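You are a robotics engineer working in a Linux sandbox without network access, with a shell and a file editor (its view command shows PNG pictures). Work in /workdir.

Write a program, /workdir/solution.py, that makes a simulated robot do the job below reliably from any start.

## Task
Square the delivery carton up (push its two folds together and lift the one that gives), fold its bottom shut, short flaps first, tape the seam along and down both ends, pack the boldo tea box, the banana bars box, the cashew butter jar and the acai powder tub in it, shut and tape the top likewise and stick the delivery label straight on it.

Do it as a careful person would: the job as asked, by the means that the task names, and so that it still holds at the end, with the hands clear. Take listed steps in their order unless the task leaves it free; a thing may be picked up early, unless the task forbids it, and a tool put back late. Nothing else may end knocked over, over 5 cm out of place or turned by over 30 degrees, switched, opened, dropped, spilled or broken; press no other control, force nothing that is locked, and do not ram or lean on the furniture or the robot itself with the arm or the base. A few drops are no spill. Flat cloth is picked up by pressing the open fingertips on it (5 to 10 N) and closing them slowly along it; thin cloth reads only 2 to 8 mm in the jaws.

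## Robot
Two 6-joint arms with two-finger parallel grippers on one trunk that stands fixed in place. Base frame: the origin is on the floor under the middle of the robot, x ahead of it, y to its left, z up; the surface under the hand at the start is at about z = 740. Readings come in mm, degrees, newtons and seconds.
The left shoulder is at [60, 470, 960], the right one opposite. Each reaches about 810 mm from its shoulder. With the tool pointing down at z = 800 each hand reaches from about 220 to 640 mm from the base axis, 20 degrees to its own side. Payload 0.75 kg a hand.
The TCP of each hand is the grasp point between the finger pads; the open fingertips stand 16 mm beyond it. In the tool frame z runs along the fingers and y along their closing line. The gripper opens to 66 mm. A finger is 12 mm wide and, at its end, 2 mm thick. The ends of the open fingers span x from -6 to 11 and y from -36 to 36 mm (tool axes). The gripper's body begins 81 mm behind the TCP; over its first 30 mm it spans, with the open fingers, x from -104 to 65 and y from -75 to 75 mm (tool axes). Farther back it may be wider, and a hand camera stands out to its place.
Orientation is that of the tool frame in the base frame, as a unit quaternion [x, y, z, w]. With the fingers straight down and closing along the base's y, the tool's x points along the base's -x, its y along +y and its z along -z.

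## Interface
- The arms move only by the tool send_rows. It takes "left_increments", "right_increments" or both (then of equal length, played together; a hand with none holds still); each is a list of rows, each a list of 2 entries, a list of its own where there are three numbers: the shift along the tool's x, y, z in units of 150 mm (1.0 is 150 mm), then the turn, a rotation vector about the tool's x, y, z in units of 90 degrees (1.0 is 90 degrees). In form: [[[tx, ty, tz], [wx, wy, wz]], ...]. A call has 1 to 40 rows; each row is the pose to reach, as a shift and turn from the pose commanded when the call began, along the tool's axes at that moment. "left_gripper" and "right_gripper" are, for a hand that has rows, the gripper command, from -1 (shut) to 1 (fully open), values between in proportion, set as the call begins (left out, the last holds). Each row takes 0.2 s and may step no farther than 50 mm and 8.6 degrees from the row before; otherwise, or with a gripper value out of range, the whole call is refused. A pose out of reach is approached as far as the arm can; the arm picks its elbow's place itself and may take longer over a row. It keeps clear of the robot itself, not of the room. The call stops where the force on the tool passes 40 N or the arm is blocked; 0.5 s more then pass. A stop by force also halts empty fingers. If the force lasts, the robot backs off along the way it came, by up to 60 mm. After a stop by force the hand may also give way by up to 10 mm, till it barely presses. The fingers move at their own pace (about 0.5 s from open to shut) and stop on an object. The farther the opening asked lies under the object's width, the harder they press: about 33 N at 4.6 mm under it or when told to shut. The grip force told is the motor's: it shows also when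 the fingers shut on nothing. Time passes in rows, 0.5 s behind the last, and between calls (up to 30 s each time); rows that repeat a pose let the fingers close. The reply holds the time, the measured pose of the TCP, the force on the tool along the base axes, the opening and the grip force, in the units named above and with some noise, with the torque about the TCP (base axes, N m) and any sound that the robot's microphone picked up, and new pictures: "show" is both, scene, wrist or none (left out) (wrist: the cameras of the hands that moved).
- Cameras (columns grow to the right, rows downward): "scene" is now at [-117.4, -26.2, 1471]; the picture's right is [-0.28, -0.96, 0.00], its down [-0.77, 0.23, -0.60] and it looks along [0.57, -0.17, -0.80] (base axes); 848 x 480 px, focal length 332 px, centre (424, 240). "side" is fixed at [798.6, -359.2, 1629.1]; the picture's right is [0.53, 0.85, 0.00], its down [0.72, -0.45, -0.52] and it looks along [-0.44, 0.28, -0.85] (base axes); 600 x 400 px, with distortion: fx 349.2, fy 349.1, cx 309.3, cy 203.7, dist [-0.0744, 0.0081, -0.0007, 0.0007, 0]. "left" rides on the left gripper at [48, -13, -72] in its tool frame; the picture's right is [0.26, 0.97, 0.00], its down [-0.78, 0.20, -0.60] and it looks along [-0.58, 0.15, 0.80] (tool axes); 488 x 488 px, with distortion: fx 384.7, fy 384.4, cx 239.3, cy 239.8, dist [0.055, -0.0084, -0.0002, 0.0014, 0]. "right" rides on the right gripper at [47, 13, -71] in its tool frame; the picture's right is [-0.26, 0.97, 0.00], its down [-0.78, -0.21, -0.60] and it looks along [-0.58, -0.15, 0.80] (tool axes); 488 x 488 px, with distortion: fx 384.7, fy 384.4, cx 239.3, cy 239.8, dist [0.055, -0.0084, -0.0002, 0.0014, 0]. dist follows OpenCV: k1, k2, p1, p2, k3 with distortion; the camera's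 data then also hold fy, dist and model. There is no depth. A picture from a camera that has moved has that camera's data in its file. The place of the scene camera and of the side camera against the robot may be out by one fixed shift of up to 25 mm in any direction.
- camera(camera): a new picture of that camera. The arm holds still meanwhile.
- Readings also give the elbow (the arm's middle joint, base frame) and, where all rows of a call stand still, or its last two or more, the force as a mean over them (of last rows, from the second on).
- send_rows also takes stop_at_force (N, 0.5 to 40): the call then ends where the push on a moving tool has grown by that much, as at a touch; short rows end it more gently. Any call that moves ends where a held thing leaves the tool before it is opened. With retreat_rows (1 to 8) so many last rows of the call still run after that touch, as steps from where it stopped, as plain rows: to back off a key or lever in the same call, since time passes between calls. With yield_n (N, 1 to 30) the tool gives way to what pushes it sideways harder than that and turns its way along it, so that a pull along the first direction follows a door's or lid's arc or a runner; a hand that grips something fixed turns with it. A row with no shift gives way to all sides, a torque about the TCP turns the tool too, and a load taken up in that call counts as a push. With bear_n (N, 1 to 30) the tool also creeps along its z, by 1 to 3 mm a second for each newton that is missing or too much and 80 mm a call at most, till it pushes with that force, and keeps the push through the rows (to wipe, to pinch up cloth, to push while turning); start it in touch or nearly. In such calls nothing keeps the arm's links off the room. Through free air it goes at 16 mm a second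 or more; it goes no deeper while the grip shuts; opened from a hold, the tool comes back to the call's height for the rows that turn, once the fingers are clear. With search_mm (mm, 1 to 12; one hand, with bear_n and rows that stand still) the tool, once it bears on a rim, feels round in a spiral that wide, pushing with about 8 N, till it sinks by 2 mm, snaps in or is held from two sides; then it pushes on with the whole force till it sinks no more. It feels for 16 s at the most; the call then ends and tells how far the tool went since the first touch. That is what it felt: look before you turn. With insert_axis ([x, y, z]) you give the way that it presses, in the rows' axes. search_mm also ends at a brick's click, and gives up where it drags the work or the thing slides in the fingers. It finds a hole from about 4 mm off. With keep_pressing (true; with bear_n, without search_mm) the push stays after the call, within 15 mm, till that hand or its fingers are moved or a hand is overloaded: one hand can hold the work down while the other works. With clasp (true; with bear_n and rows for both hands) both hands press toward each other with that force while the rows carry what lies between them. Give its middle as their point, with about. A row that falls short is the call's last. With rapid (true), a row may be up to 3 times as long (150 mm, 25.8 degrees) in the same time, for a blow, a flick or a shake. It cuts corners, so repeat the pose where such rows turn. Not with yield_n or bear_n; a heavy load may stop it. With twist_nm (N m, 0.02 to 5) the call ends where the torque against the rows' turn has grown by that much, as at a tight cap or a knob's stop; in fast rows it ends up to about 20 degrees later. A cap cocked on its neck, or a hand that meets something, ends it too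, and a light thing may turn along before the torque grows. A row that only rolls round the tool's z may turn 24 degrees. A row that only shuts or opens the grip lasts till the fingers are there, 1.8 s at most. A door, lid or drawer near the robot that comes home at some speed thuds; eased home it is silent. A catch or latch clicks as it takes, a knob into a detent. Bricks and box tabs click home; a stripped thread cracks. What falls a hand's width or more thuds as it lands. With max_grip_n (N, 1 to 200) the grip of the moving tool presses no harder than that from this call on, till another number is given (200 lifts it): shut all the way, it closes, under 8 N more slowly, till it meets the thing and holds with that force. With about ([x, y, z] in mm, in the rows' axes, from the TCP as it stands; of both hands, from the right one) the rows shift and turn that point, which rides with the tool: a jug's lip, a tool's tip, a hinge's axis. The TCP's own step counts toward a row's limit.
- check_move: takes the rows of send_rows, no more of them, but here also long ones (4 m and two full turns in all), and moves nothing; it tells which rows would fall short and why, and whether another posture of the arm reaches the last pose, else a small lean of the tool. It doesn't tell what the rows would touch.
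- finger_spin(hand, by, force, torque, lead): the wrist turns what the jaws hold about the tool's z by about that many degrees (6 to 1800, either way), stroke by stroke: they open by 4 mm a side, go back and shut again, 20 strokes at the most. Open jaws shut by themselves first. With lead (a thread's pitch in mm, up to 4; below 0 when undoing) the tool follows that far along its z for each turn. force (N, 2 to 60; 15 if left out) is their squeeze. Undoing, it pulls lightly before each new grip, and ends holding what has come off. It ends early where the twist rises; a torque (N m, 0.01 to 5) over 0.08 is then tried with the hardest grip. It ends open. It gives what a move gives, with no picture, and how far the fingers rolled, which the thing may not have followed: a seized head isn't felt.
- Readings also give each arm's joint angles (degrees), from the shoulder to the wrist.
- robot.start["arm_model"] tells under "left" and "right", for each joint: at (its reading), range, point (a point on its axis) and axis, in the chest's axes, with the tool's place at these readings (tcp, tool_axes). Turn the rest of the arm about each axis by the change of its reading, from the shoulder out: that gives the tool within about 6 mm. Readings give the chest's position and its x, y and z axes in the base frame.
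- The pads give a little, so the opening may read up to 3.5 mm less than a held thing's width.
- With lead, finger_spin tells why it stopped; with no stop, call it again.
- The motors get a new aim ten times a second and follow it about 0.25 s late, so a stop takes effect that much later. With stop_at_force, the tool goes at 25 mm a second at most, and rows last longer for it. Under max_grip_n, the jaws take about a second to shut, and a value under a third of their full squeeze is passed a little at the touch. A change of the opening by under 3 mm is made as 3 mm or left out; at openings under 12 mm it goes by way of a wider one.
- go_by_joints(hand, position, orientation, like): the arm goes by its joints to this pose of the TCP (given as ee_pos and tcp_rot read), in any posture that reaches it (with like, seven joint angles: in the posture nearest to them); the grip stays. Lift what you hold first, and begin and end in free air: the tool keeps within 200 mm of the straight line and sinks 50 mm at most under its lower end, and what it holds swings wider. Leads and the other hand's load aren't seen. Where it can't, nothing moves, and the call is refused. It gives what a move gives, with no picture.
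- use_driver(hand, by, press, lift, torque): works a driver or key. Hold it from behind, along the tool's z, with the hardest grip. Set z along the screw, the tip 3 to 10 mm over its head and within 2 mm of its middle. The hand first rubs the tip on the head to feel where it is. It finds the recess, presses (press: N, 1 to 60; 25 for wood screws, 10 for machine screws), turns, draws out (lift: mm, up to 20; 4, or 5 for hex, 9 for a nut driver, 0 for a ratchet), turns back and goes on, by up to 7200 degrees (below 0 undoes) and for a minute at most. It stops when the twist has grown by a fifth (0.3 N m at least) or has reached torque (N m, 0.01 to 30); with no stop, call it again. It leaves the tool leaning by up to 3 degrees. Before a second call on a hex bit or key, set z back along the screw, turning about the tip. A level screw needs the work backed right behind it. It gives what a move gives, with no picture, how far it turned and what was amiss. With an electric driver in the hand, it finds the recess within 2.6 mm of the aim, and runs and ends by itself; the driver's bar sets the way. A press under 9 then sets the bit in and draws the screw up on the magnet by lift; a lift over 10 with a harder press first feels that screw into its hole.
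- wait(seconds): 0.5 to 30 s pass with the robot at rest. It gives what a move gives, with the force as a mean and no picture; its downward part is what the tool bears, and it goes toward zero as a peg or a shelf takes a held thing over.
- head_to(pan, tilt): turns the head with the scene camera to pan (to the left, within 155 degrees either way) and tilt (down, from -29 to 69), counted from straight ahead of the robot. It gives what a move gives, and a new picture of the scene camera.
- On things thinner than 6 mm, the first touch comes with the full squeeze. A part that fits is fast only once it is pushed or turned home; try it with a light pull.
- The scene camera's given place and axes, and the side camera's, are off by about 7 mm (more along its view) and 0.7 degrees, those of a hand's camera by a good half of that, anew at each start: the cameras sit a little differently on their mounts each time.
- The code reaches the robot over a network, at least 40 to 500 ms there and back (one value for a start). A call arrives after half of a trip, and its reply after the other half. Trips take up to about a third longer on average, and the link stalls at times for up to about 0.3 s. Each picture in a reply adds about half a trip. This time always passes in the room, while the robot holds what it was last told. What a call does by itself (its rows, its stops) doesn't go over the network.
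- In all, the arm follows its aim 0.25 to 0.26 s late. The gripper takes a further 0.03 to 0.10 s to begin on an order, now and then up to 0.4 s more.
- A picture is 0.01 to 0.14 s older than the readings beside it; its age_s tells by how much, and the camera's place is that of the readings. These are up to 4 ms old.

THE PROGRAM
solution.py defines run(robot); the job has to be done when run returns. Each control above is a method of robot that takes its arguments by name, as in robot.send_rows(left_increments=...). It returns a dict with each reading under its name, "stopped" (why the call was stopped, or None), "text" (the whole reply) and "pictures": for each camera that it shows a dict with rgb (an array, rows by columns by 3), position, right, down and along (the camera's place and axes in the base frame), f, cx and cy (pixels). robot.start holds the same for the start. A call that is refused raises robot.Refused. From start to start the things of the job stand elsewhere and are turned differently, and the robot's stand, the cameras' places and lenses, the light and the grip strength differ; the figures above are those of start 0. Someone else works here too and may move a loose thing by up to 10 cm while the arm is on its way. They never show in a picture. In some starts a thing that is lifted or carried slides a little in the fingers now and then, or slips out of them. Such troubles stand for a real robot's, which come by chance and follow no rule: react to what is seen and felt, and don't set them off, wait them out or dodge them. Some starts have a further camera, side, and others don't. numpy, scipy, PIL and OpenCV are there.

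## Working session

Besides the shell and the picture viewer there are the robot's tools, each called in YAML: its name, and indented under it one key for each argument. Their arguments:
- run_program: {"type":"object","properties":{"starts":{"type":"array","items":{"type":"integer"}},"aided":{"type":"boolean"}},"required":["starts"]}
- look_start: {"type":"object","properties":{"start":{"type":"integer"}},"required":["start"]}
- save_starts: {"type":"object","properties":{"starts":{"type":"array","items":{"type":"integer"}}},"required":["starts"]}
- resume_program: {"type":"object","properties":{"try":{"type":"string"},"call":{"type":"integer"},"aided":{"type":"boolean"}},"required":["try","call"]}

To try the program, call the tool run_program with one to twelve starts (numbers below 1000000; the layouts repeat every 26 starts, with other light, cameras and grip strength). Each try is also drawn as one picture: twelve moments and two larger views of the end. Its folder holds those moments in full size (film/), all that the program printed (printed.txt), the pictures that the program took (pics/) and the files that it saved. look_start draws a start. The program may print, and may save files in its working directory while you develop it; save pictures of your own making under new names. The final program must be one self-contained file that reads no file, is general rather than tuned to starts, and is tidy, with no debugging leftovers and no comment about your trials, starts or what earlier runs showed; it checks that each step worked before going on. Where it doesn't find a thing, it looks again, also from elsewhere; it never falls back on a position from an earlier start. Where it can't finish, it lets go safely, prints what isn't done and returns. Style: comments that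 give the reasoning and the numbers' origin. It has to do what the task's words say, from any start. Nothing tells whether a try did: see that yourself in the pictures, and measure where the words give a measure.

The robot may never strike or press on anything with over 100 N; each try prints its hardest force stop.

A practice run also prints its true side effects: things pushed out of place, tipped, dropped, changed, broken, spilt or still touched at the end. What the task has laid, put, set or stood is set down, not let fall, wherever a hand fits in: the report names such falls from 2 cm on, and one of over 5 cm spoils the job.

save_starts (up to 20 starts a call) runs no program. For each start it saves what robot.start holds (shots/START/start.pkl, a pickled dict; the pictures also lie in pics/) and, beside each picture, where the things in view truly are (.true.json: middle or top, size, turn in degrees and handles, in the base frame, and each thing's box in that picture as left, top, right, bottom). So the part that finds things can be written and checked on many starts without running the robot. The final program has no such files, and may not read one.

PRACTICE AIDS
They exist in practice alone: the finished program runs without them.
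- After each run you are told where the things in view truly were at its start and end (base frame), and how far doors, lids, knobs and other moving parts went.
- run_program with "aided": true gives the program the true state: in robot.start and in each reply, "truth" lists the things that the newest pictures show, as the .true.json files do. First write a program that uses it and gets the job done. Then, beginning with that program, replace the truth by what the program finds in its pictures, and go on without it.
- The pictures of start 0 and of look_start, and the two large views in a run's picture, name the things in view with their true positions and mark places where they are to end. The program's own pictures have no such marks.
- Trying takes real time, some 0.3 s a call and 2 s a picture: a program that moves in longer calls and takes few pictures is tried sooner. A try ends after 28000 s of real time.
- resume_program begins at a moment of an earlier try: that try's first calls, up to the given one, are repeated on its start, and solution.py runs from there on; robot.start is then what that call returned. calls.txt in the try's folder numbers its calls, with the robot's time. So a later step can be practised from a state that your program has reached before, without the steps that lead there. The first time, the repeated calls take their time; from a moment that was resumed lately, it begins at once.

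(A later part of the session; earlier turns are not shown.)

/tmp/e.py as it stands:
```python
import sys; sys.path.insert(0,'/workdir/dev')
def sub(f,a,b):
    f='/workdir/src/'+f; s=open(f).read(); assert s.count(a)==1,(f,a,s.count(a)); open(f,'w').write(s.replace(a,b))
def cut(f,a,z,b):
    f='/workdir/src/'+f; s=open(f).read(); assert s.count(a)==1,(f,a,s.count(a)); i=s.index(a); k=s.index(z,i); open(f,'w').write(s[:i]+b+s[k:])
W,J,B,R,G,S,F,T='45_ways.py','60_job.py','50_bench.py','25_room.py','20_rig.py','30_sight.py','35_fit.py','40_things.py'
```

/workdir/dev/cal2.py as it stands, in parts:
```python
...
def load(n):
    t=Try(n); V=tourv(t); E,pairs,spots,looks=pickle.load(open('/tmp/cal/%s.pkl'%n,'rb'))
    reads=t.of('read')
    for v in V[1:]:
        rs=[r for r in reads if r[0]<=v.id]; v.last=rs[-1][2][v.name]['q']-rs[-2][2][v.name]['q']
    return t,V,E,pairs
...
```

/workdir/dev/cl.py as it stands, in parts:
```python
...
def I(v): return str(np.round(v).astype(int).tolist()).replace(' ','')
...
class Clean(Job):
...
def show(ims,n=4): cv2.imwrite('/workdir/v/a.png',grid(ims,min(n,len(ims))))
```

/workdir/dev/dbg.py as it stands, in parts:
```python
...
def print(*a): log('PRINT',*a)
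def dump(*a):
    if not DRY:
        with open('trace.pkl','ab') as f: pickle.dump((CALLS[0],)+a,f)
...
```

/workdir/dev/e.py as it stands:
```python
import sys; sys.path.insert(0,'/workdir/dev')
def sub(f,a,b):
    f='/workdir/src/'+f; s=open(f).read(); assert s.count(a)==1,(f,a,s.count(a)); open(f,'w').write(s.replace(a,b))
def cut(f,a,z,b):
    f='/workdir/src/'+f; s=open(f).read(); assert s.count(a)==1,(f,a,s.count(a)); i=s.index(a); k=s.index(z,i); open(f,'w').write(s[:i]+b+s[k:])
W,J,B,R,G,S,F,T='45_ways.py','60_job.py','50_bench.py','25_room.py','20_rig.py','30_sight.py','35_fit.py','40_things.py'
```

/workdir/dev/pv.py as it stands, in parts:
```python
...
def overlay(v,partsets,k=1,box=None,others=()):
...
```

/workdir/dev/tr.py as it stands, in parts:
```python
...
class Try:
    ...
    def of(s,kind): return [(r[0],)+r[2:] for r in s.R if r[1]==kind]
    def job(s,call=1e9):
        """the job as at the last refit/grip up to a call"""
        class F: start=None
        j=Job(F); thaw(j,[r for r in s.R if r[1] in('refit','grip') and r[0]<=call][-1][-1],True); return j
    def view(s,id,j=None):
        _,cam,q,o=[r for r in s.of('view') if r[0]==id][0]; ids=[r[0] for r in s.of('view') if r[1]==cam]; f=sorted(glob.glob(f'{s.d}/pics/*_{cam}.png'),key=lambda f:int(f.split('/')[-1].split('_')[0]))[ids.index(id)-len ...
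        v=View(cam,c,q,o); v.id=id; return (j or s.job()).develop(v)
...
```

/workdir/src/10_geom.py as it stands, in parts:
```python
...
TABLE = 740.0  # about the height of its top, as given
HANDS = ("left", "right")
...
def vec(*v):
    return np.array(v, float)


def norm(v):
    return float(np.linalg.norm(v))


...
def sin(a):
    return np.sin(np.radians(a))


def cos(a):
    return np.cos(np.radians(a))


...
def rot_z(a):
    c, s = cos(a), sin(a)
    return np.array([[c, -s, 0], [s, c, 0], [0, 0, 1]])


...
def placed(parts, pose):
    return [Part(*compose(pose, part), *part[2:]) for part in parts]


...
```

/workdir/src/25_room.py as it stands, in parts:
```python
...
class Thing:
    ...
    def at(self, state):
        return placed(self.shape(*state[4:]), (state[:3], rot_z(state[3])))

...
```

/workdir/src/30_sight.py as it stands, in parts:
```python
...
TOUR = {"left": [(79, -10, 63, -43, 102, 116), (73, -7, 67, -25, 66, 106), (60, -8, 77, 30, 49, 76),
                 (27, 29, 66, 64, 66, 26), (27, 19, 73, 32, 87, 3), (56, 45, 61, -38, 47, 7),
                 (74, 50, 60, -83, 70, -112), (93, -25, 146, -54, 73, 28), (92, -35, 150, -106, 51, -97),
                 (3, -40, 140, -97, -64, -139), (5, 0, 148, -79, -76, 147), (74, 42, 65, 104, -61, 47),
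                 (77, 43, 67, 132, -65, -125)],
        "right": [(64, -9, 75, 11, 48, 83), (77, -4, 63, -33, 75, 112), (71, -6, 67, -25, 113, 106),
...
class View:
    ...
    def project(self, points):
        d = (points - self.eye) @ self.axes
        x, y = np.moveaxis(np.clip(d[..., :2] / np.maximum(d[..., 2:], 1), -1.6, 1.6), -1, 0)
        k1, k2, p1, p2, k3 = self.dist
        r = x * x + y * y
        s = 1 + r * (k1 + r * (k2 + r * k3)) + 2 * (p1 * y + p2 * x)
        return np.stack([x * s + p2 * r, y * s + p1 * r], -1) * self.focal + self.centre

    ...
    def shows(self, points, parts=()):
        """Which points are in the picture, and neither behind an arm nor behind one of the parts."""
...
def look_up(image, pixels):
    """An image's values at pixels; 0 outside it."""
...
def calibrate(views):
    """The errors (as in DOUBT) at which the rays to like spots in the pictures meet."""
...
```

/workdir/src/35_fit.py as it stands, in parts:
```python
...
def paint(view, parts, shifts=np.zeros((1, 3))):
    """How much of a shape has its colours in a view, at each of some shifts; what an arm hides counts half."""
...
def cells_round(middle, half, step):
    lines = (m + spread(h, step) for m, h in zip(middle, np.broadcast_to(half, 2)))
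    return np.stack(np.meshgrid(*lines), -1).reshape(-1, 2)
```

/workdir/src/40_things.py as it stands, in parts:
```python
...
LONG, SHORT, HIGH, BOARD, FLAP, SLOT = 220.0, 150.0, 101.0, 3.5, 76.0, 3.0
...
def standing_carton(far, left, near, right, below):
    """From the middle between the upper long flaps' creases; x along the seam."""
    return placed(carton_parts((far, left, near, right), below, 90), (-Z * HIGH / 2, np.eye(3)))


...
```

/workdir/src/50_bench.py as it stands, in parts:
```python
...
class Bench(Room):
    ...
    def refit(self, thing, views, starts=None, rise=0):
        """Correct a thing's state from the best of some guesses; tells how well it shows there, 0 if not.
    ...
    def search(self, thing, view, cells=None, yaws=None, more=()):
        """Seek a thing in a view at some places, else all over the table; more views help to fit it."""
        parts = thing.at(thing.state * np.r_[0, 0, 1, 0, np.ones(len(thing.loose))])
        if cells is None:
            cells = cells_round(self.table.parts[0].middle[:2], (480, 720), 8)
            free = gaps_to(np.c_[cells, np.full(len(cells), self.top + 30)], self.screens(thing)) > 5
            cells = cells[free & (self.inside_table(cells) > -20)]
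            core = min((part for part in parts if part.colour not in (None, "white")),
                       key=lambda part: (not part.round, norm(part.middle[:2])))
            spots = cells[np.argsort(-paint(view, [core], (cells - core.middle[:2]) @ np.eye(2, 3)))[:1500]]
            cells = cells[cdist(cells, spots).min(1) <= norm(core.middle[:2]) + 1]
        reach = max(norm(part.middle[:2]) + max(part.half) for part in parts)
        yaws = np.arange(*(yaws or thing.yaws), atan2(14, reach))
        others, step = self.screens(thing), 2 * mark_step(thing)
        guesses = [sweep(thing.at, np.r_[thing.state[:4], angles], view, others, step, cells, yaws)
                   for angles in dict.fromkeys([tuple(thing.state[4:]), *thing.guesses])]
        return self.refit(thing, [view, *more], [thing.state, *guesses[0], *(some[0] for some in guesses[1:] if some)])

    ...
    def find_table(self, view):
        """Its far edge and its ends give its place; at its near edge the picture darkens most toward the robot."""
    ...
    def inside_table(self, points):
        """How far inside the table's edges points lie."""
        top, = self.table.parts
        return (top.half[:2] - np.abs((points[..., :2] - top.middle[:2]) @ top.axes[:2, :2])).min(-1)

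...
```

```bash
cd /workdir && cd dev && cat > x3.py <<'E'
from cl import *
for h in HANDS: TOUR[h]=TOUR[h][3:]
j=Clean('091',84); V=j.calibrate(); j.find_table(V[0]); 
k=j.carton; k.shape,k.yaws,k.loose,k.guesses=standing_carton,(-100,80),(5,5,5,5,0),()
k.state=np.r_[440,-135,TABLE+FLAP+HIGH,-27,np.zeros(5)]; j.things=[k]
print(j.search(k,j.v('169_scene')),I(k.state)); j.refit(k,[j.v('169_scene')],rise=5); print(I(k.state)); s0=k.state.copy()
ims=[]
for n in (185,190,200,218,250,299):
    v=j.v('%d_scene'%n); out=[]
    for g in ((),[(a,0,b,0,0) for a,b in itertools.product((0,18,36,54),repeat=2)],[(a,0,b,0,0) for a,b in itertools.product((0,27,54),repeat=2)]):
        k.state=np.r_[s0[:4],54,0,94 if n<195 else 52,0,0]; k.guesses=g; t=time.time()
        sc=j.search(k,v); print(n,len(g),round(sc,2),I(k.state),round(time.time()-t)); out.append(k.parts)
    ims.append(overlay(v,out[1:2],2,400))
show(ims,3)
E
time python3 x3.py
```

```text
Still running in the background as job /tmp/bash_jobs.1000/43d34cc4415f (pid 24476).
```

```bash
cat /tmp/bash_jobs.1000/43d34cc4415f/stdout /tmp/bash_jobs.1000/43d34cc4415f/stderr; top -bn1 | head -12
```

```text
0.7289858514655145 [435,-132,917,-25,0,1,1,-2,0]
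[432,-131,919,-24,1,1,-1,-2,0]
185 0 0 [432,-131,919,-24,54,0,94,0,0] 4
185 16 0 [432,-131,919,-24,54,0,94,0,0] 62
185 9 0 [432,-131,919,-24,54,0,94,0,0] 38
190 0 0 [432,-131,919,-24,54,0,94,0,0] 3
190 16 0 [432,-131,919,-24,54,0,94,0,0] 42
190 9 0 [432,-131,919,-24,54,0,94,0,0] 23
200 0 0 [432,-131,919,-24,54,0,52,0,0] 3
200 16 0 [432,-131,919,-24,54,0,52,0,0] 53
200 9 0 [432,-131,919,-24,54,0,52,0,0] 33
218 0 0 [432,-131,919,-24,54,0,52,0,0] 4
218 16 0 [432,-131,919,-24,54,0,52,0,0] 60
218 9 0 [432,-131,919,-24,54,0,52,0,0] 37
250 0 0 [432,-131,919,-24,54,0,52,0,0] 4
250 16 0 [432,-131,919,-24,54,0,52,0,0] 59
250 9 0 [432,-131,919,-24,54,0,52,0,0] 31
299 0 0.66 [485,-175,919,-35,56,0,52,-1,0] 4
299 16 0.72 [485,-175,919,-35,56,-1,-6,-1,0] 64
299 9 0.72 [485,-175,919,-35,56,-1,-6,-1,0] 38

real	9m41.467s
user	9m45.397s
sys	0m2.736s
top - 17:04:20 up 20:16,  0 users,  load average: 0.92, 0.92, 0.83
Tasks: 79 total, 1 running, 78 sleep, 0 d-sleep, 0 stopped, 0 zombie
%Cpu(s):  0.0 us,  0.0 sy,  0.0 ni,100.0 id,  0.0 wa,  0.0 hi,  0.0 si,  0.0 st 
MiB Mem :   3984.7 total,   3542.7 free,    410.5 used,    309.8 buff/cache     
MiB Swap:      0.0 total,      0.0 free,      0.0 used.   3574.2 avail Mem 

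  PID USER      PR  NI    VIRT    RES    SHR S  %CPU  %MEM     TIME+ COMMAND
    1 root      10 -10   69724  16408  10140 S   0.0   0.4   5:59.41 process_a+
    2 root      20   0       0      0      0 S   0.0   0.0   0:00.02 kthreadd
    3 root      20   0       0      0      0 S   0.0   0.0   0:00.00 pool_work+
    4 root       0 -20       0      0      0 I   0.0   0.0   0:00.00 kworker/R+
    5 root       0 -20       0      0      0 I   0.0   0.0   0:00.00 kworker/R+
```

View /workdir/v/a.png

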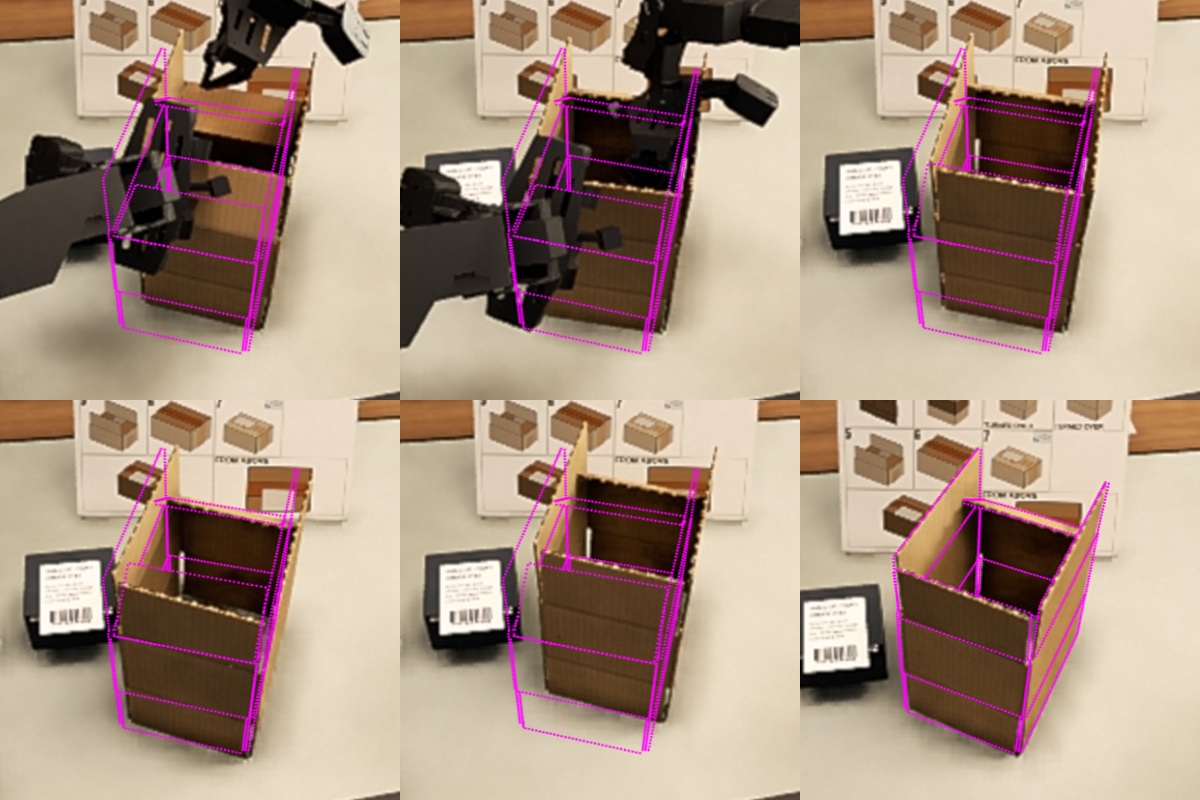

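```bash
cd /workdir && cat src/35_fit.py && sed -n 1,60p src/40_things.py
```

```text
# ------------------------------------------------- finding shapes in pictures
def edge_marks(parts, eye, step):
    """Marks on the edges that face an eye: each one's part, and its place and direction in that part's axes."""
    marks = []
    for index, part in enumerate(parts):
        e, half = (eye - part.middle) @ part.axes, part.half
        if part.round:
            a = np.linspace(0, 360, max(12, int(6.3 * half[0] / step)), endpoint=False)
            out = np.c_[cos(a), sin(a), 0 * a]
            for end in (-1, 1):
                keep = out[(out @ e > half[0]) | (end * e[2] > half[2])]
                marks.append((index, keep * half[0] + end * half[2] * Z, keep @ rot_z(90)))
                side = rot_z(atan2(e[1], e[0]) + end * acos(half[0] / norm(e[:2]))) @ X * half[0]
                marks.append((index, side + np.outer(spread(half[2], step), Z), Z))
            continue
        for a, sb, sc in itertools.product(range(3), (-1, 1), (-1, 1)):
            b, c = (a + 1) % 3, (a + 2) % 3
            faces = int(sb * e[b] > half[b]) + int(sc * e[c] > half[c])
            # On a board the inner edge lies too near the outline to be told from it.
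            if half[a] > 3 and (faces == 1 or faces == 2 and min(half[b], half[c]) > 3):
                along = spread(half[a], step)
                at = np.empty((len(along), 3))
                at[:, a], at[:, b], at[:, c] = along, sb * half[b], sc * half[c]
                marks.append((index, at, np.eye(3)[a]))
    return (np.concatenate([np.full(len(at), index) for index, at, _ in marks]), np.vstack([m[1] for m in marks]),
            np.vstack([np.broadcast_to(way, at.shape) for _, at, way in marks]))


def spread(half, step):
    count = max(1, int(2 * half / step))
    return (2 * np.arange(count) + 1 - count) * half / count


def trace(parts, index, at):
    middle, axes, _ = stacked(parts)
    return middle[index] + np.einsum("nij,nj->ni", axes[index], at)


def normals(view, points, ahead):
    way = view.project(ahead) - view.project(points)
    return way[..., ::-1] * (1, -1) / (np.linalg.norm(way, axis=-1, keepdims=True) + 1e-9)


def seen_marks(view, parts, others, step):
    index, at, way = edge_marks(parts, view.eye, step)
    points = trace(parts, index, at)
    seen = view.shows(points, parts + others)
    return index[seen], at[seen], points[seen], normals(view, points, trace(parts, index, at + way))[seen]


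def match(views, parts, others, step, shifts=np.zeros((1, 3))):
    """From 0 to about 0.8, how well the edges of a shape that show agree with views, at each of some shifts."""
    score, count = np.zeros(len(shifts)), 6
    for view in views:
        _, _, points, n = seen_marks(view, parts, others, step)
        wanted = np.c_[n[:, 0] ** 2 - n[:, 1] ** 2, 2 * n[:, 0] * n[:, 1]]
        score += (look_up(view.grain, view.project(points + shifts[:, None])) * wanted).sum((1, 2))
        count += len(points)
    return score / count


def paint(view, parts, shifts=np.zeros((1, 3))):
    """How much of a shape has its colours in a view, at each of some shifts; what an arm hides counts half."""
    scores = []
    for part in parts:
        if part.colour:
            spots = np.array([(0.75 * cos(a), 0.75 * sin(a), 1) for a in range(20, 360, 45)])
            points = part.middle + (spots * part.half * (1 if part.round else (1.15, 1.15, 1))) @ part.axes.T
            points = points + shifts[:, None]
            scores.append(np.where(view.shows(points), view.likeness(points, part.colour), 0.3).mean(1))
    return np.mean(scores, 0) if scores else np.full(len(shifts), 0.3)


def snap(view, pixels, n, reach):
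    """How far along each normal the best edge within reach (pixels) lies, and how plain it is."""
    t = np.linspace(-1.3, 1.3, 41)
    at = np.float32(pixels[:, None] + (n * reach[:, None])[:, None] * t[:, None])
    slope = np.linalg.norm(np.gradient(cv2.remap(view.contrast, at, None, cv2.INTER_CUBIC), axis=1), axis=2)
    slope = slope / (reach * (t[1] - t[0]))[:, None]
    peaks = np.pad((slope[:, 1:-1] >= slope[:, :-2]) & (slope[:, 1:-1] > slope[:, 2:]), ((0, 0), (1, 1)))
    plain = peaks * slope / (slope + 6)
    best = (plain * np.exp(-1.2 * t * t)).argmax(1)
    return t[best] * reach, plain[np.arange(len(best)), best]


def fit(shape, state, doubt, views, others, step, reaches=(9, 6, 4)):
    """The state, within its doubt, at which a shape's edges lie on those in the views."""
    steps = np.diag(doubt)[np.flatnonzero(doubt)]
    x = np.zeros(len(steps))
    for reach in reaches:
        parts = shape(state + x @ steps)
        nudged = [shape(state + x @ steps + 0.01 * one) for one in steps]
        rows = []
        for view in views:
            index, at, points, n = seen_marks(view, parts, others, step)
            if len(points):
                pixels, mm = view.project(points), (points - view.eye) @ view.axes[:, 2] / view.focal[0]
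                off, plain = snap(view, pixels, n, reach / mm)
                slopes = [((view.project(trace(moved, index, at)) - pixels) * n).sum(1) * mm * 100 for moved in nudged]
                rows.append(np.column_stack([off * mm, plain, *slopes]))
        if not rows:
            break
        rows = np.vstack(rows)
        off, plain, J, dx = rows[:, 0], rows[:, 1], rows[:, 2:], np.zeros(len(x))
        for scale in (reach, reach / 2, reach / 3, reach / 3):
            weights = plain / (1 + ((off - J @ dx) / scale) ** 2) ** 2 / 6
            dx = np.linalg.solve(J.T * weights @ J + np.eye(len(x)), J.T @ (weights * off) - x)
        x = x + dx
    return state + x @ steps


def sweep(shape, state, view, others, step, cells, yaws):
    """The few likeliest of the states with these places (x, y) and yaws, best first."""
    tried = []
    for yaw in yaws:
        parts = shape(np.r_[0, 0, state[2], yaw, state[4:]])
        colour = paint(view, parts, cells @ np.eye(2, 3))
        left = np.argsort(-colour)[:300 if np.ptp(colour) else None]
        for _ in range(6):  # what shows of the edges is much the same within 150 mm
            if len(left) and colour[left[0]] > 0.5 * colour.max():
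                home = cells[left[0]]
                near = np.abs(cells[left] - home).max(1) < 150 + 50 * (len(left) > 300)
                group, left = left[near], left[~near]
                there = placed(parts, (np.r_[home, 0], np.eye(3)))
                score = 0.5 * colour[group] + match([view], there, others, step, (cells[group] - home) @ np.eye(2, 3))
                tried.append((score.max(), np.r_[cells[group[score.argmax()]], state[2], yaw, state[4:]]))
    best = []
    for _, state in sorted(tried, key=lambda one: -one[0]):
        if len(best) < 4 and all(np.abs(state - other).max() > 20 for other in best):
            best.append(state)
    return best


def cells_round(middle, half, step):
    lines = (m + spread(h, step) for m, h in zip(middle, np.broadcast_to(half, 2)))
    return np.stack(np.meshgrid(*lines), -1).reshape(-1, 2)


# ---------------------------------------------------------------- the things
# All measures are taken from pictures. The carton's creases lie on the inner
# faces, and the short flaps hinge one board lower so that the long ones close over them.
LONG, SHORT, HIGH, BOARD, FLAP, SLOT = 220.0, 150.0, 101.0, 3.5, 76.0, 3.0
END, SIDE = LONG / 2 + BOARD, SHORT / 2 + BOARD  # from the middle to the walls' outer faces
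FAR, LEFT, NEAR, RIGHT = SIDES = range(4)        # with the seam leading away from the robot
FLAT = 2.0                                       # the walls' angle as it is delivered


def carton_parts(flaps, other, corner):
    """Four walls, one end's four flaps (tagged by side) and the other end's, each folded in by its angle.

    Axes: along the seam, across it, and out of the first end, from the carton's middle.
    """
    walls, ends = [], ([], [])
    slant = rot_z(corner) @ X * SHORT / 2
    for side, at, yaw in zip(SIDES, (X * LONG / 2, slant, -X * LONG / 2, -slant), (corner - 90, 90, corner + 90, -90)):
        wide, high = (LONG, HIGH) if side in (LEFT, RIGHT) else (SHORT, HIGH - 2 * BOARD)
        wall = rot_z(yaw)
        walls.append(block(at + wall @ X * BOARD / 2, (high, wide, BOARD), "card", wall @ rot_y(90)))
        for parts, end, angle, tag in zip(ends, (wall, wall @ rot_x(180)), (flaps[side], other), (side, None)):
            flap = end @ rot_y(-angle)
            parts.append(block(at + end @ Z * high / 2 + flap @ vec(BOARD, 0, FLAP) / 2,
                               (FLAP, wide - 2 * SLOT, BOARD), "card", flap @ rot_y(90), tag))
    return walls + ends[0] + ends[1]


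def lying_middle(corner):
    return Z * BOARD + vec(cos(corner), 0, sin(corner)) * SHORT / 2, rot_x(90)


def lying_carton(corner):
    """From the middle of the wall that it lies on; x to that wall's right end, y away from the bottom flaps."""
    return placed(carton_parts((0, 0, 0, 0), 0, corner), lying_middle(corner))


def standing_carton(far, left, near, right, below):
    """From the middle between the upper long flaps' creases; x along the seam."""
    return placed(carton_parts((far, left, near, right), below, 90), (-Z * HIGH / 2, np.eye(3)))


# The tape gun's axes: from the handle toward the nose, toward the blade's side,
# and up the roll's axis. The origin is where the hand grips, on the handle next
# to the roll, so that the weight has little lever.
ROLL, ROLLER, BLADE, GUN_MIDDLE = vec(80.5, 27, 1), vec(185.5, -31.5, 1), vec(176, -1, 1), vec(65, 18, 0)
ROLL_R, ROLLER_R, HANDLE, GUN_HALF, GUN_KG, TAPE_WIDTH = 53.5, 13.0, 21.8, 29.0, 0.35, 48.0


def gun_shape(over=0):
    """Over: 180 where it lies wrong side up, its side plate hiding all but a piece of the roll's rim."""
    handle = block((-44, 0, 0), (130, HANDLE, 28), "green")
    if over:
        return [handle, drum(rot_x(over) @ ROLL, ROLL_R, TAPE_WIDTH), block((68, -9, 27), (135, 62, 3)),
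                block((80, -72, 24), (6, 6, 0.2), "yellow")]
    return [handle, drum(ROLL, ROLL_R, TAPE_WIDTH, "orange"), drum(ROLL + Z * TAPE_WIDTH / 2, 37.5, 1, "green"),
            drum(ROLLER, 12, 52), block(BLADE - 3 * X, (6, 6, 56))]


LABEL = vec(114, 76, 0.2)
LABEL_AT = vec(-25, 0, 75)  # its near end overhangs the feeder
```

```bash
cd /workdir && sed -n 18,112p src/30_sight.py; cat dev/tr.py
```

```text
# The tones of things less the table's, measured in pictures under many lights.
COLOURS = {"white": (0, -0.03, 0), "card": (-0.62, 0.55, 0.06), "green": (-0.5, -0.06, 0.4),
           "yellow": (-0.25, 0.85, 0.2), "brown": (-1, 1.03, -0.04), "purple": (-0.48, -0.18, -0.5),
           "orange": (-0.45, 1.1, 0.2), "black": (-1.7, -0.08, -0.02), "print": (-0.63, 0.71, 0.04)}


class View:
    """A picture and its camera, whose given place is corrected by the calibration."""

    def __init__(self, name, picture, joints, openings=None):
        self.name, self.rgb, self.joints, self.openings = name, picture["rgb"], joints, openings
        axes = np.column_stack([picture[axis] for axis in ("right", "down", "along")])
        self.given = vec(*picture["position"]), Rotation.from_matrix(axes).as_matrix()
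        self.eye, self.axes = self.given
        self.focal = vec(picture["f"], picture.get("fy", picture["f"]))
        self.centre = vec(picture["cx"], picture["cy"]) - 0.5  # counted from the first pixel's middle
        self.dist = vec(*picture.get("dist", np.zeros(5)))
        self.arms = np.full(self.rgb.shape[:2], np.inf, np.float32)  # how far off an arm is, where one shows
        self.white = np.zeros(3)

    def correct(self, errors):
        zero, shift, tilt = np.split(errors[self.name], (6, 9))
        self.eye, self.axes = self.given[0] + self.given[1] @ shift, self.given[1] @ turn(tilt)
        if self.name in HANDS:
            q = self.joints[self.name]
            (p0, R0), (p, R) = forward(self.name, q), forward(self.name, q + zero)
            self.eye, self.axes = p + R @ R0.T @ (self.eye - p0), R @ R0.T @ self.axes
        return self

    def project(self, points):
        d = (points - self.eye) @ self.axes
        x, y = np.moveaxis(np.clip(d[..., :2] / np.maximum(d[..., 2:], 1), -1.6, 1.6), -1, 0)
        k1, k2, p1, p2, k3 = self.dist
        r = x * x + y * y
        s = 1 + r * (k1 + r * (k2 + r * k3)) + 2 * (p1 * y + p2 * x)
        return np.stack([x * s + p2 * r, y * s + p1 * r], -1) * self.focal + self.centre

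    def rays(self, pixels):
        xy = cv2.undistortPoints(((pixels - self.centre) / self.focal)[:, None], np.eye(3), self.dist)[:, 0]
        rays = np.c_[xy, np.ones(len(xy))] @ self.axes.T
        return rays / np.linalg.norm(rays, axis=1, keepdims=True)

    def cover(self, spheres):
        """Mark what an arm hides."""
        middles, radii = spheres[:, :3], spheres[:, 3]
        depth = (middles - self.eye) @ self.axes[:, 2]
        far = np.linalg.norm(middles - self.eye, axis=1)
        for k in np.argsort(-far):
            if depth[k] > 0.45 * far[k]:
                size = (1.15 * radii[k] + 2) * self.focal[0] * far[k] / depth[k] ** 2
                cv2.circle(self.arms, self.project(middles[k]).astype(int).tolist(), int(size + 2), far[k], -1)

    def shows(self, points, parts=()):
        """Which points are in the picture, and neither behind an arm nor behind one of the parts."""
        seen = look_up(self.arms, self.project(points)) > np.linalg.norm(points - self.eye, axis=-1) + 15
        if parts:
            middle, axes, half = stacked(parts)
            half[[part.round for part in parts], :2] *= 0.7  # the box inside a cylinder
            start = (self.eye - middle[:, None]) @ axes
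            ray = (points - self.eye) @ axes + 1e-9
            half = np.maximum(half - 0.7, 0.01)[:, None] * np.sign(ray)
            enter, leave = ((-half - start) / ray).max(2), ((half - start) / ray).min(2)
            seen &= ~(enter < np.minimum(leave, 0.998)).any(0)
        return seen

    @cached_property
    def tones(self):
        """Brightness, red against blue, green against both; as logarithms, so that shade shifts only the first."""
        logs = np.log(cv2.GaussianBlur(np.float32(self.rgb), None, 1.5 if self.name in HANDS else 0.7) + 16)
        return cv2.transform(logs, np.float32([[1 / 3] * 3, [1, 0, -1], [-0.5, 1, -0.5]]))

    @cached_property
    def contrast(self):
        """The picture in shades that put an edge where it truly is, colour counting for more than shadow."""
        blurred = cv2.GaussianBlur(np.float32(self.rgb), None, 1.5 if self.name in HANDS else 0.6)
        return cv2.transform(blurred, np.float32([[0.25] * 3, [1, 0, -1], [-0.7, 1.4, -0.7]]))

    @cached_property
    def grain(self):
        """The cosine and sine of twice the angle of the edges' normal; faint or tangled edges count little."""
        gx, gy = (cv2.Sobel(self.contrast, -1, *order) / 8 for order in ((1, 0), (0, 1)))
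        xx, yy, xy = (gx * gx).sum(2), (gy * gy).sum(2), (gx * gy).sum(2)
        field = np.dstack([xx - yy, 2 * xy]) / (xx + yy + 40)[..., None]
        return cv2.GaussianBlur(field, None, 3.0 if self.name in HANDS else 1.0)

    def likeness(self, points, colour):
        """From 0 to 1, how like a colour the picture is at points. Bright light pales the strong colours."""
        colour = vec(*COLOURS[colour])
        tones = look_up(self.tones, self.project(points)) - self.white
        off = (tones - colour) / (vec(0.3, 0.1, 0.06) + abs(colour) / 4)
        return np.exp(-0.5 * (off * off).sum(-1))


def look_up(image, pixels):
"""reading a try's trace"""
from pv import *
DRY=True; exec(open('/workdir/dev/dbg.py').read().split('def freeze')[1].split('def trace_back')[0].join(['import io\ndef freeze','']))
def I(v): return str(np.round(v).astype(int).tolist()).replace(' ','')
class Try:
    def __init__(s,name):
        if isinstance(name,int): name=sorted(glob.glob(f'/workdir/runs/*_start{name}'))[-1]
        s.d=d=name if '/' in name else '/workdir/runs/'+name; s.R=[]; f=open(d+'/trace.pkl','rb')
        while f.peek(1): s.R.append(pickle.load(f))
        s.cal=next((r[2:] for r in s.R if r[1]=='cal'),None)
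    def of(s,kind): return [(r[0],)+r[2:] for r in s.R if r[1]==kind]
    def job(s,call=1e9):
        """the job as at the last refit/grip up to a call"""
        class F: start=None
        j=Job(F); thaw(j,[r for r in s.R if r[1] in('refit','grip') and r[0]<=call][-1][-1],True); return j
    def view(s,id,j=None):
        _,cam,q,o=[r for r in s.of('view') if r[0]==id][0]; ids=[r[0] for r in s.of('view') if r[1]==cam]; f=sorted(glob.glob(f'{s.d}/pics/*_{cam}.png'),key=lambda f:int(f.split('/')[-1].split('_')[0]))[ids.index(id)-len(ids)-(cam=='scene')][:-4]; c=json.load(open(f+'.json')); c['rgb']=cv2.imread(f+'.png')[:,:,::-1].copy()
        v=View(cam,c,q,o); v.id=id; return (j or s.job()).develop(v)
    def truth(s,call=1e9):
        T={}
        for c,t in s.of('truth'):
            if c<=call: T.update(t)
        return T
    def read(s,call): return [r for r in s.of('read') if r[0]<=call][-1][2]
def show(ims,n=4):
    cv2.imwrite('/workdir/v/a.png',grid(ims,min(n,len(ims))))
if os.path.exists('/workdir/v/a.png'): os.remove('/workdir/v/a.png')
```

```bash
cd /workdir/dev && cat > x4.py <<'E'
from tr import *
import multiprocessing as mp
def one(d):
    try: t=Try(d)
    except Exception: return []
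    out=[]
    if not t.cal: return out
    F={r[0]:r for r in t.of('fitted')}; seen=set()
    for c,name,ids,b in t.of('refit'):
        if name=='carton' and len(ids)==1 and c in F and len(F[c][2])==9:
            s=F[c][2]; key=tuple(np.round(s[4:]/45).astype(int))
            if key in seen: continue
            seen.add(key)
            try: j=t.job(c)
            except Exception as e: return out
            v=t.view(ids[0],j); parts=placed(standing_carton(*s[4:]),(s[:3],rot_z(s[3]))); T=[]
            for part in parts:
                spots = np.array([(0.75 * cos(a), 0.75 * sin(a), 1) for a in range(20, 360, 45)])
                P = part.middle + (spots * part.half * (1.15, 1.15, 1)) @ part.axes.T
                T.append((look_up(v.tones,v.project(P))-v.white)[v.shows(P)])
            out.append((d[-11:],c,key,paint(v,parts)[0],np.vstack(T)))
    return out
cv2.setNumThreads(1)
D=sum([sorted(glob.glob('/workdir/runs/%s_start*'%r)) for r in sys.argv[1:]],[])
with mp.Pool(2) as p: O=sum(p.map(one,D),[])
pickle.dump(O,open('/tmp/x4.pkl','wb'))
np.set_printoptions(precision=2)
print(len(O),np.percentile([o[3] for o in O],[0,5,25,50]))
T=np.vstack([o[4] for o in O]); print(np.percentile(T,[2,10,25,50,75,90,98],axis=0))
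for lo in np.arange(-2,0,0.25): m=(T[:,0]>=lo)&(T[:,0]<lo+.25); print(lo,m.mean().round(2),np.percentile(T[m,1],[10,50,90]) if m.any() else '',np.percentile(T[m,2],[10,50,90]) if m.any() else '')
for o in sorted(O,key=lambda o:o[3])[:8]: print(o[0],o[1],I(o[2]),round(o[3],2),np.median(o[4],0))
E
time timeout 500 python3 x4.py 087 088 090 092
```

```text
480 [0.26 0.35 0.4  0.45]
[[-2.17  0.11 -0.08]
 [-1.37  0.27  0.01]
 [-1.13  0.39  0.03]
 [-0.54  0.51  0.04]
 [-0.3   0.6   0.06]
 [-0.18  0.67  0.07]
 [-0.08  0.87  0.09]]
-2.0 0.01 [0.48 0.72 1.02] [-0.14  0.01  0.07]
-1.75 0.03 [0.52 0.7  1.13] [-0.    0.05  0.09]
-1.5 0.09 [0.49 0.61 0.78] [0.01 0.04 0.07]
-1.25 0.18 [0.51 0.59 0.69] [0.02 0.04 0.06]
-1.0 0.07 [0.52 0.62 0.72] [0.02 0.04 0.06]
-0.75 0.12 [0.39 0.55 0.66] [0.02 0.04 0.06]
-0.5 0.28 [0.26 0.46 0.58] [0.02 0.05 0.08]
-0.25 0.19 [0.17 0.37 0.46] [0.02 0.06 0.08]
088_start59 519 [1,0,2,0,2] 0.26 [-0.15  0.29  0.03]
088_start59 188 [2,0,2,0,0] 0.28 [-0.04  0.28  0.03]
088_start59 183 [1,0,2,0,0] 0.29 [-0.13  0.3   0.03]
088_start74 203 [1,0,2,0,0] 0.3 [-0.32  0.36  0.04]
088_start59 526 [2,0,2,0,2] 0.3 [-0.31  0.3   0.03]
088_start57 603 [2,2,2,2,2] 0.3 [-0.16  0.33  0.05]
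087_start30 549 [1,0,2,0,2] 0.31 [-0.42  0.36  0.02]
087_start30 223 [1,0,2,0,0] 0.31 [-0.36  0.35  0.01]
real	0m8.221s
user	0m13.399s
sys	0m0.471s
```

```bash
cd /workdir/dev && cat > x3.py <<'E'
from cl import *
for h in HANDS: TOUR[h]=TOUR[h][3:]
j=Clean('091',84)
try: j.errors,j.whites,j.table.state=pickle.load(open('/tmp/c84.pkl','rb'))
except Exception:
    V=j.calibrate(); j.find_table(V[0]); pickle.dump((j.errors,j.whites,j.table.state),open('/tmp/c84.pkl','wb'))
k=j.carton; k.shape,k.yaws,k.loose,k.guesses=standing_carton,(-100,80),(5,5,5,5,0),()
s0=vec(432,-131,919,-24,0,0,0,0,0); j.things=[k]
if __name__=='__main__':
  for n in (185,190,200,218,250,299):
    v=j.v('%d_scene'%n); k.state=np.r_[s0[:4],54,0,0,0,0]; j.look=lambda *a:[v]
    sc=j.search(k,v,cells_round(s0[:2],80,5),(-50,0)); s=k.state
    parts=k.at(s*np.r_[0,0,1,0,np.ones(5)]); core=min(parts,key=lambda p:norm(p.middle[:2]))
    cells = cells_round(j.table.parts[0].middle[:2], (480, 720), 8); cells=cells[j.inside_table(cells)>-20]
    c=paint(v,[core],(cells-core.middle[:2])@np.eye(2,3)); sp=cells[np.argsort(-c)[:1500]]
    allc=paint(v,k.at(s*np.r_[0,0,np.ones(7)]),cells@np.eye(2,3)); p=paint(v,k.parts)[0]
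    print(n,round(sc,2),I(s),'paint %.2f rank %d max %.2f'%(p,(allc>p).sum(),allc.max()),I(cells[allc.argmax()]),'core',I(core.middle),'nearest spot',round(cdist([s[:2]],sp).min()))
E
time timeout 500 python3 x3.py
```

```text
185 0.53 [459,-159,919,-24,51,-1,1,-1,0] paint 0.28 rank 1197 max 0.56 [977,100] core [0,77,868] nearest spot 4
190 0 [432,-131,919,-24,54,0,0,0,0] paint 0.16 rank 4052 max 0.63 [937,-668] core [0,77,868] nearest spot 71
200 0.67 [455,-154,919,-20,54,-1,-2,1,0] paint 0.38 rank 1005 max 0.65 [937,-676] core [0,-76,957] nearest spot 62
218 0.7 [428,-143,919,-25,54,0,-1,-1,0] paint 0.38 rank 1005 max 0.66 [937,-660] core [0,77,868] nearest spot 45
250 0.68 [471,-165,919,-23,54,0,-1,-1,0] paint 0.37 rank 1080 max 0.66 [937,-668] core [0,77,868] nearest spot 45
299 0.75 [486,-176,919,-34,56,-1,-6,-1,0] paint 0.56 rank 160 max 0.67 [937,-676] core [0,77,868] nearest spot 38
real	0m23.582s
user	0m30.090s
sys	0m0.498s
```

```bash
cd /workdir/dev && cat > x5.py <<'E'
from tr import *
O={}
for d in sum([sorted(glob.glob('/workdir/runs/%s_start*'%r)) for r in sys.argv[1:]],[]):
    t=Try(d)
    if not t.cal: continue
    F={r[0]:r for r in t.of('fitted')}
    for c,name,ids,b in t.of('refit'):
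        if name=='carton' and len(ids)==1 and c in F and len(F[c][2])==9:
            s=t.job(c).carton.state
            if tuple(s[4:8]) in((54,0,94,0),(90,0,90,0),(90,35,90,0),(90,90,90,0)):
                e=F[c][2]-s; O.setdefault(tuple(s[4:8]),[]).append((norm(e[:2])+abs(e[3]),e[4],e[6]))
for k,v in O.items(): v=np.array(v); print(I(k),len(v),np.percentile(v[:,0],[50,90]),np.sort(v[:,0])[-5:],np.percentile(v[:,1:],[0,50,100],axis=0).T)
E
python3 x5.py 085 087 088 090 092
python3 - <<'E'
import sys; sys.path.insert(0,'/workdir/dev')
from e import *
sub(B,"""        if cells is None:
            cells = cells_round(self.table""","""        if cells is None and thing.state[2] > self.top + 90:  # far off, so tall a thing would show against the room
            cells = cells_round(thing.state[:2], 150, 7)
        elif cells is None:
            cells = cells_round(self.table""")
E
cat > x6.py <<'E'
from x3 import *
for n in (200,218,250):
    v=j.v('%d_scene'%n); k.state=np.r_[s0[:4],54,0,52,0,0]; k.guesses=[(a,0,b,0,0) for a,b in itertools.product((0,27,54),repeat=2)]; t=time.time()
    print(n,round(j.search(k,v),2),I(k.state),round(time.time()-t),flush=True)
E
timeout 400 python3 x6.py
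```

```text
[54,0,94,0] 96 [2.5 3.7] [4.4 4.6 4.7 4.9 5.2] [[-5.4 -2.3  3. ]
 [-3.3  1.4  4.3]]
[90,0,90,0] 96 [1.1 2.1] [2.3 2.5 2.7 3.3 4.3] [[-4.2 -1.2  2.4]
 [-1.7  1.9  6. ]]
[90,35,90,0] 90 [1.3 2.2] [2.6 2.7 2.8 2.9 3.5] [[-4.4 -1.4  1.3]
 [-2.   1.2  4. ]]
[90,90,90,0] 90 [2.1 3.7] [7.3 7.5 8.2 8.7 8.9] [[-4.  -1.6  1.3]
 [-1.2  1.3  6. ]]
200 0.68 [456,-155,919,-20,53,0,-1,1,0] 16
218 0.69 [428,-142,919,-26,54,-1,-1,-1,0] 17
250 0.69 [472,-165,919,-23,54,0,-2,0,0] 16
```

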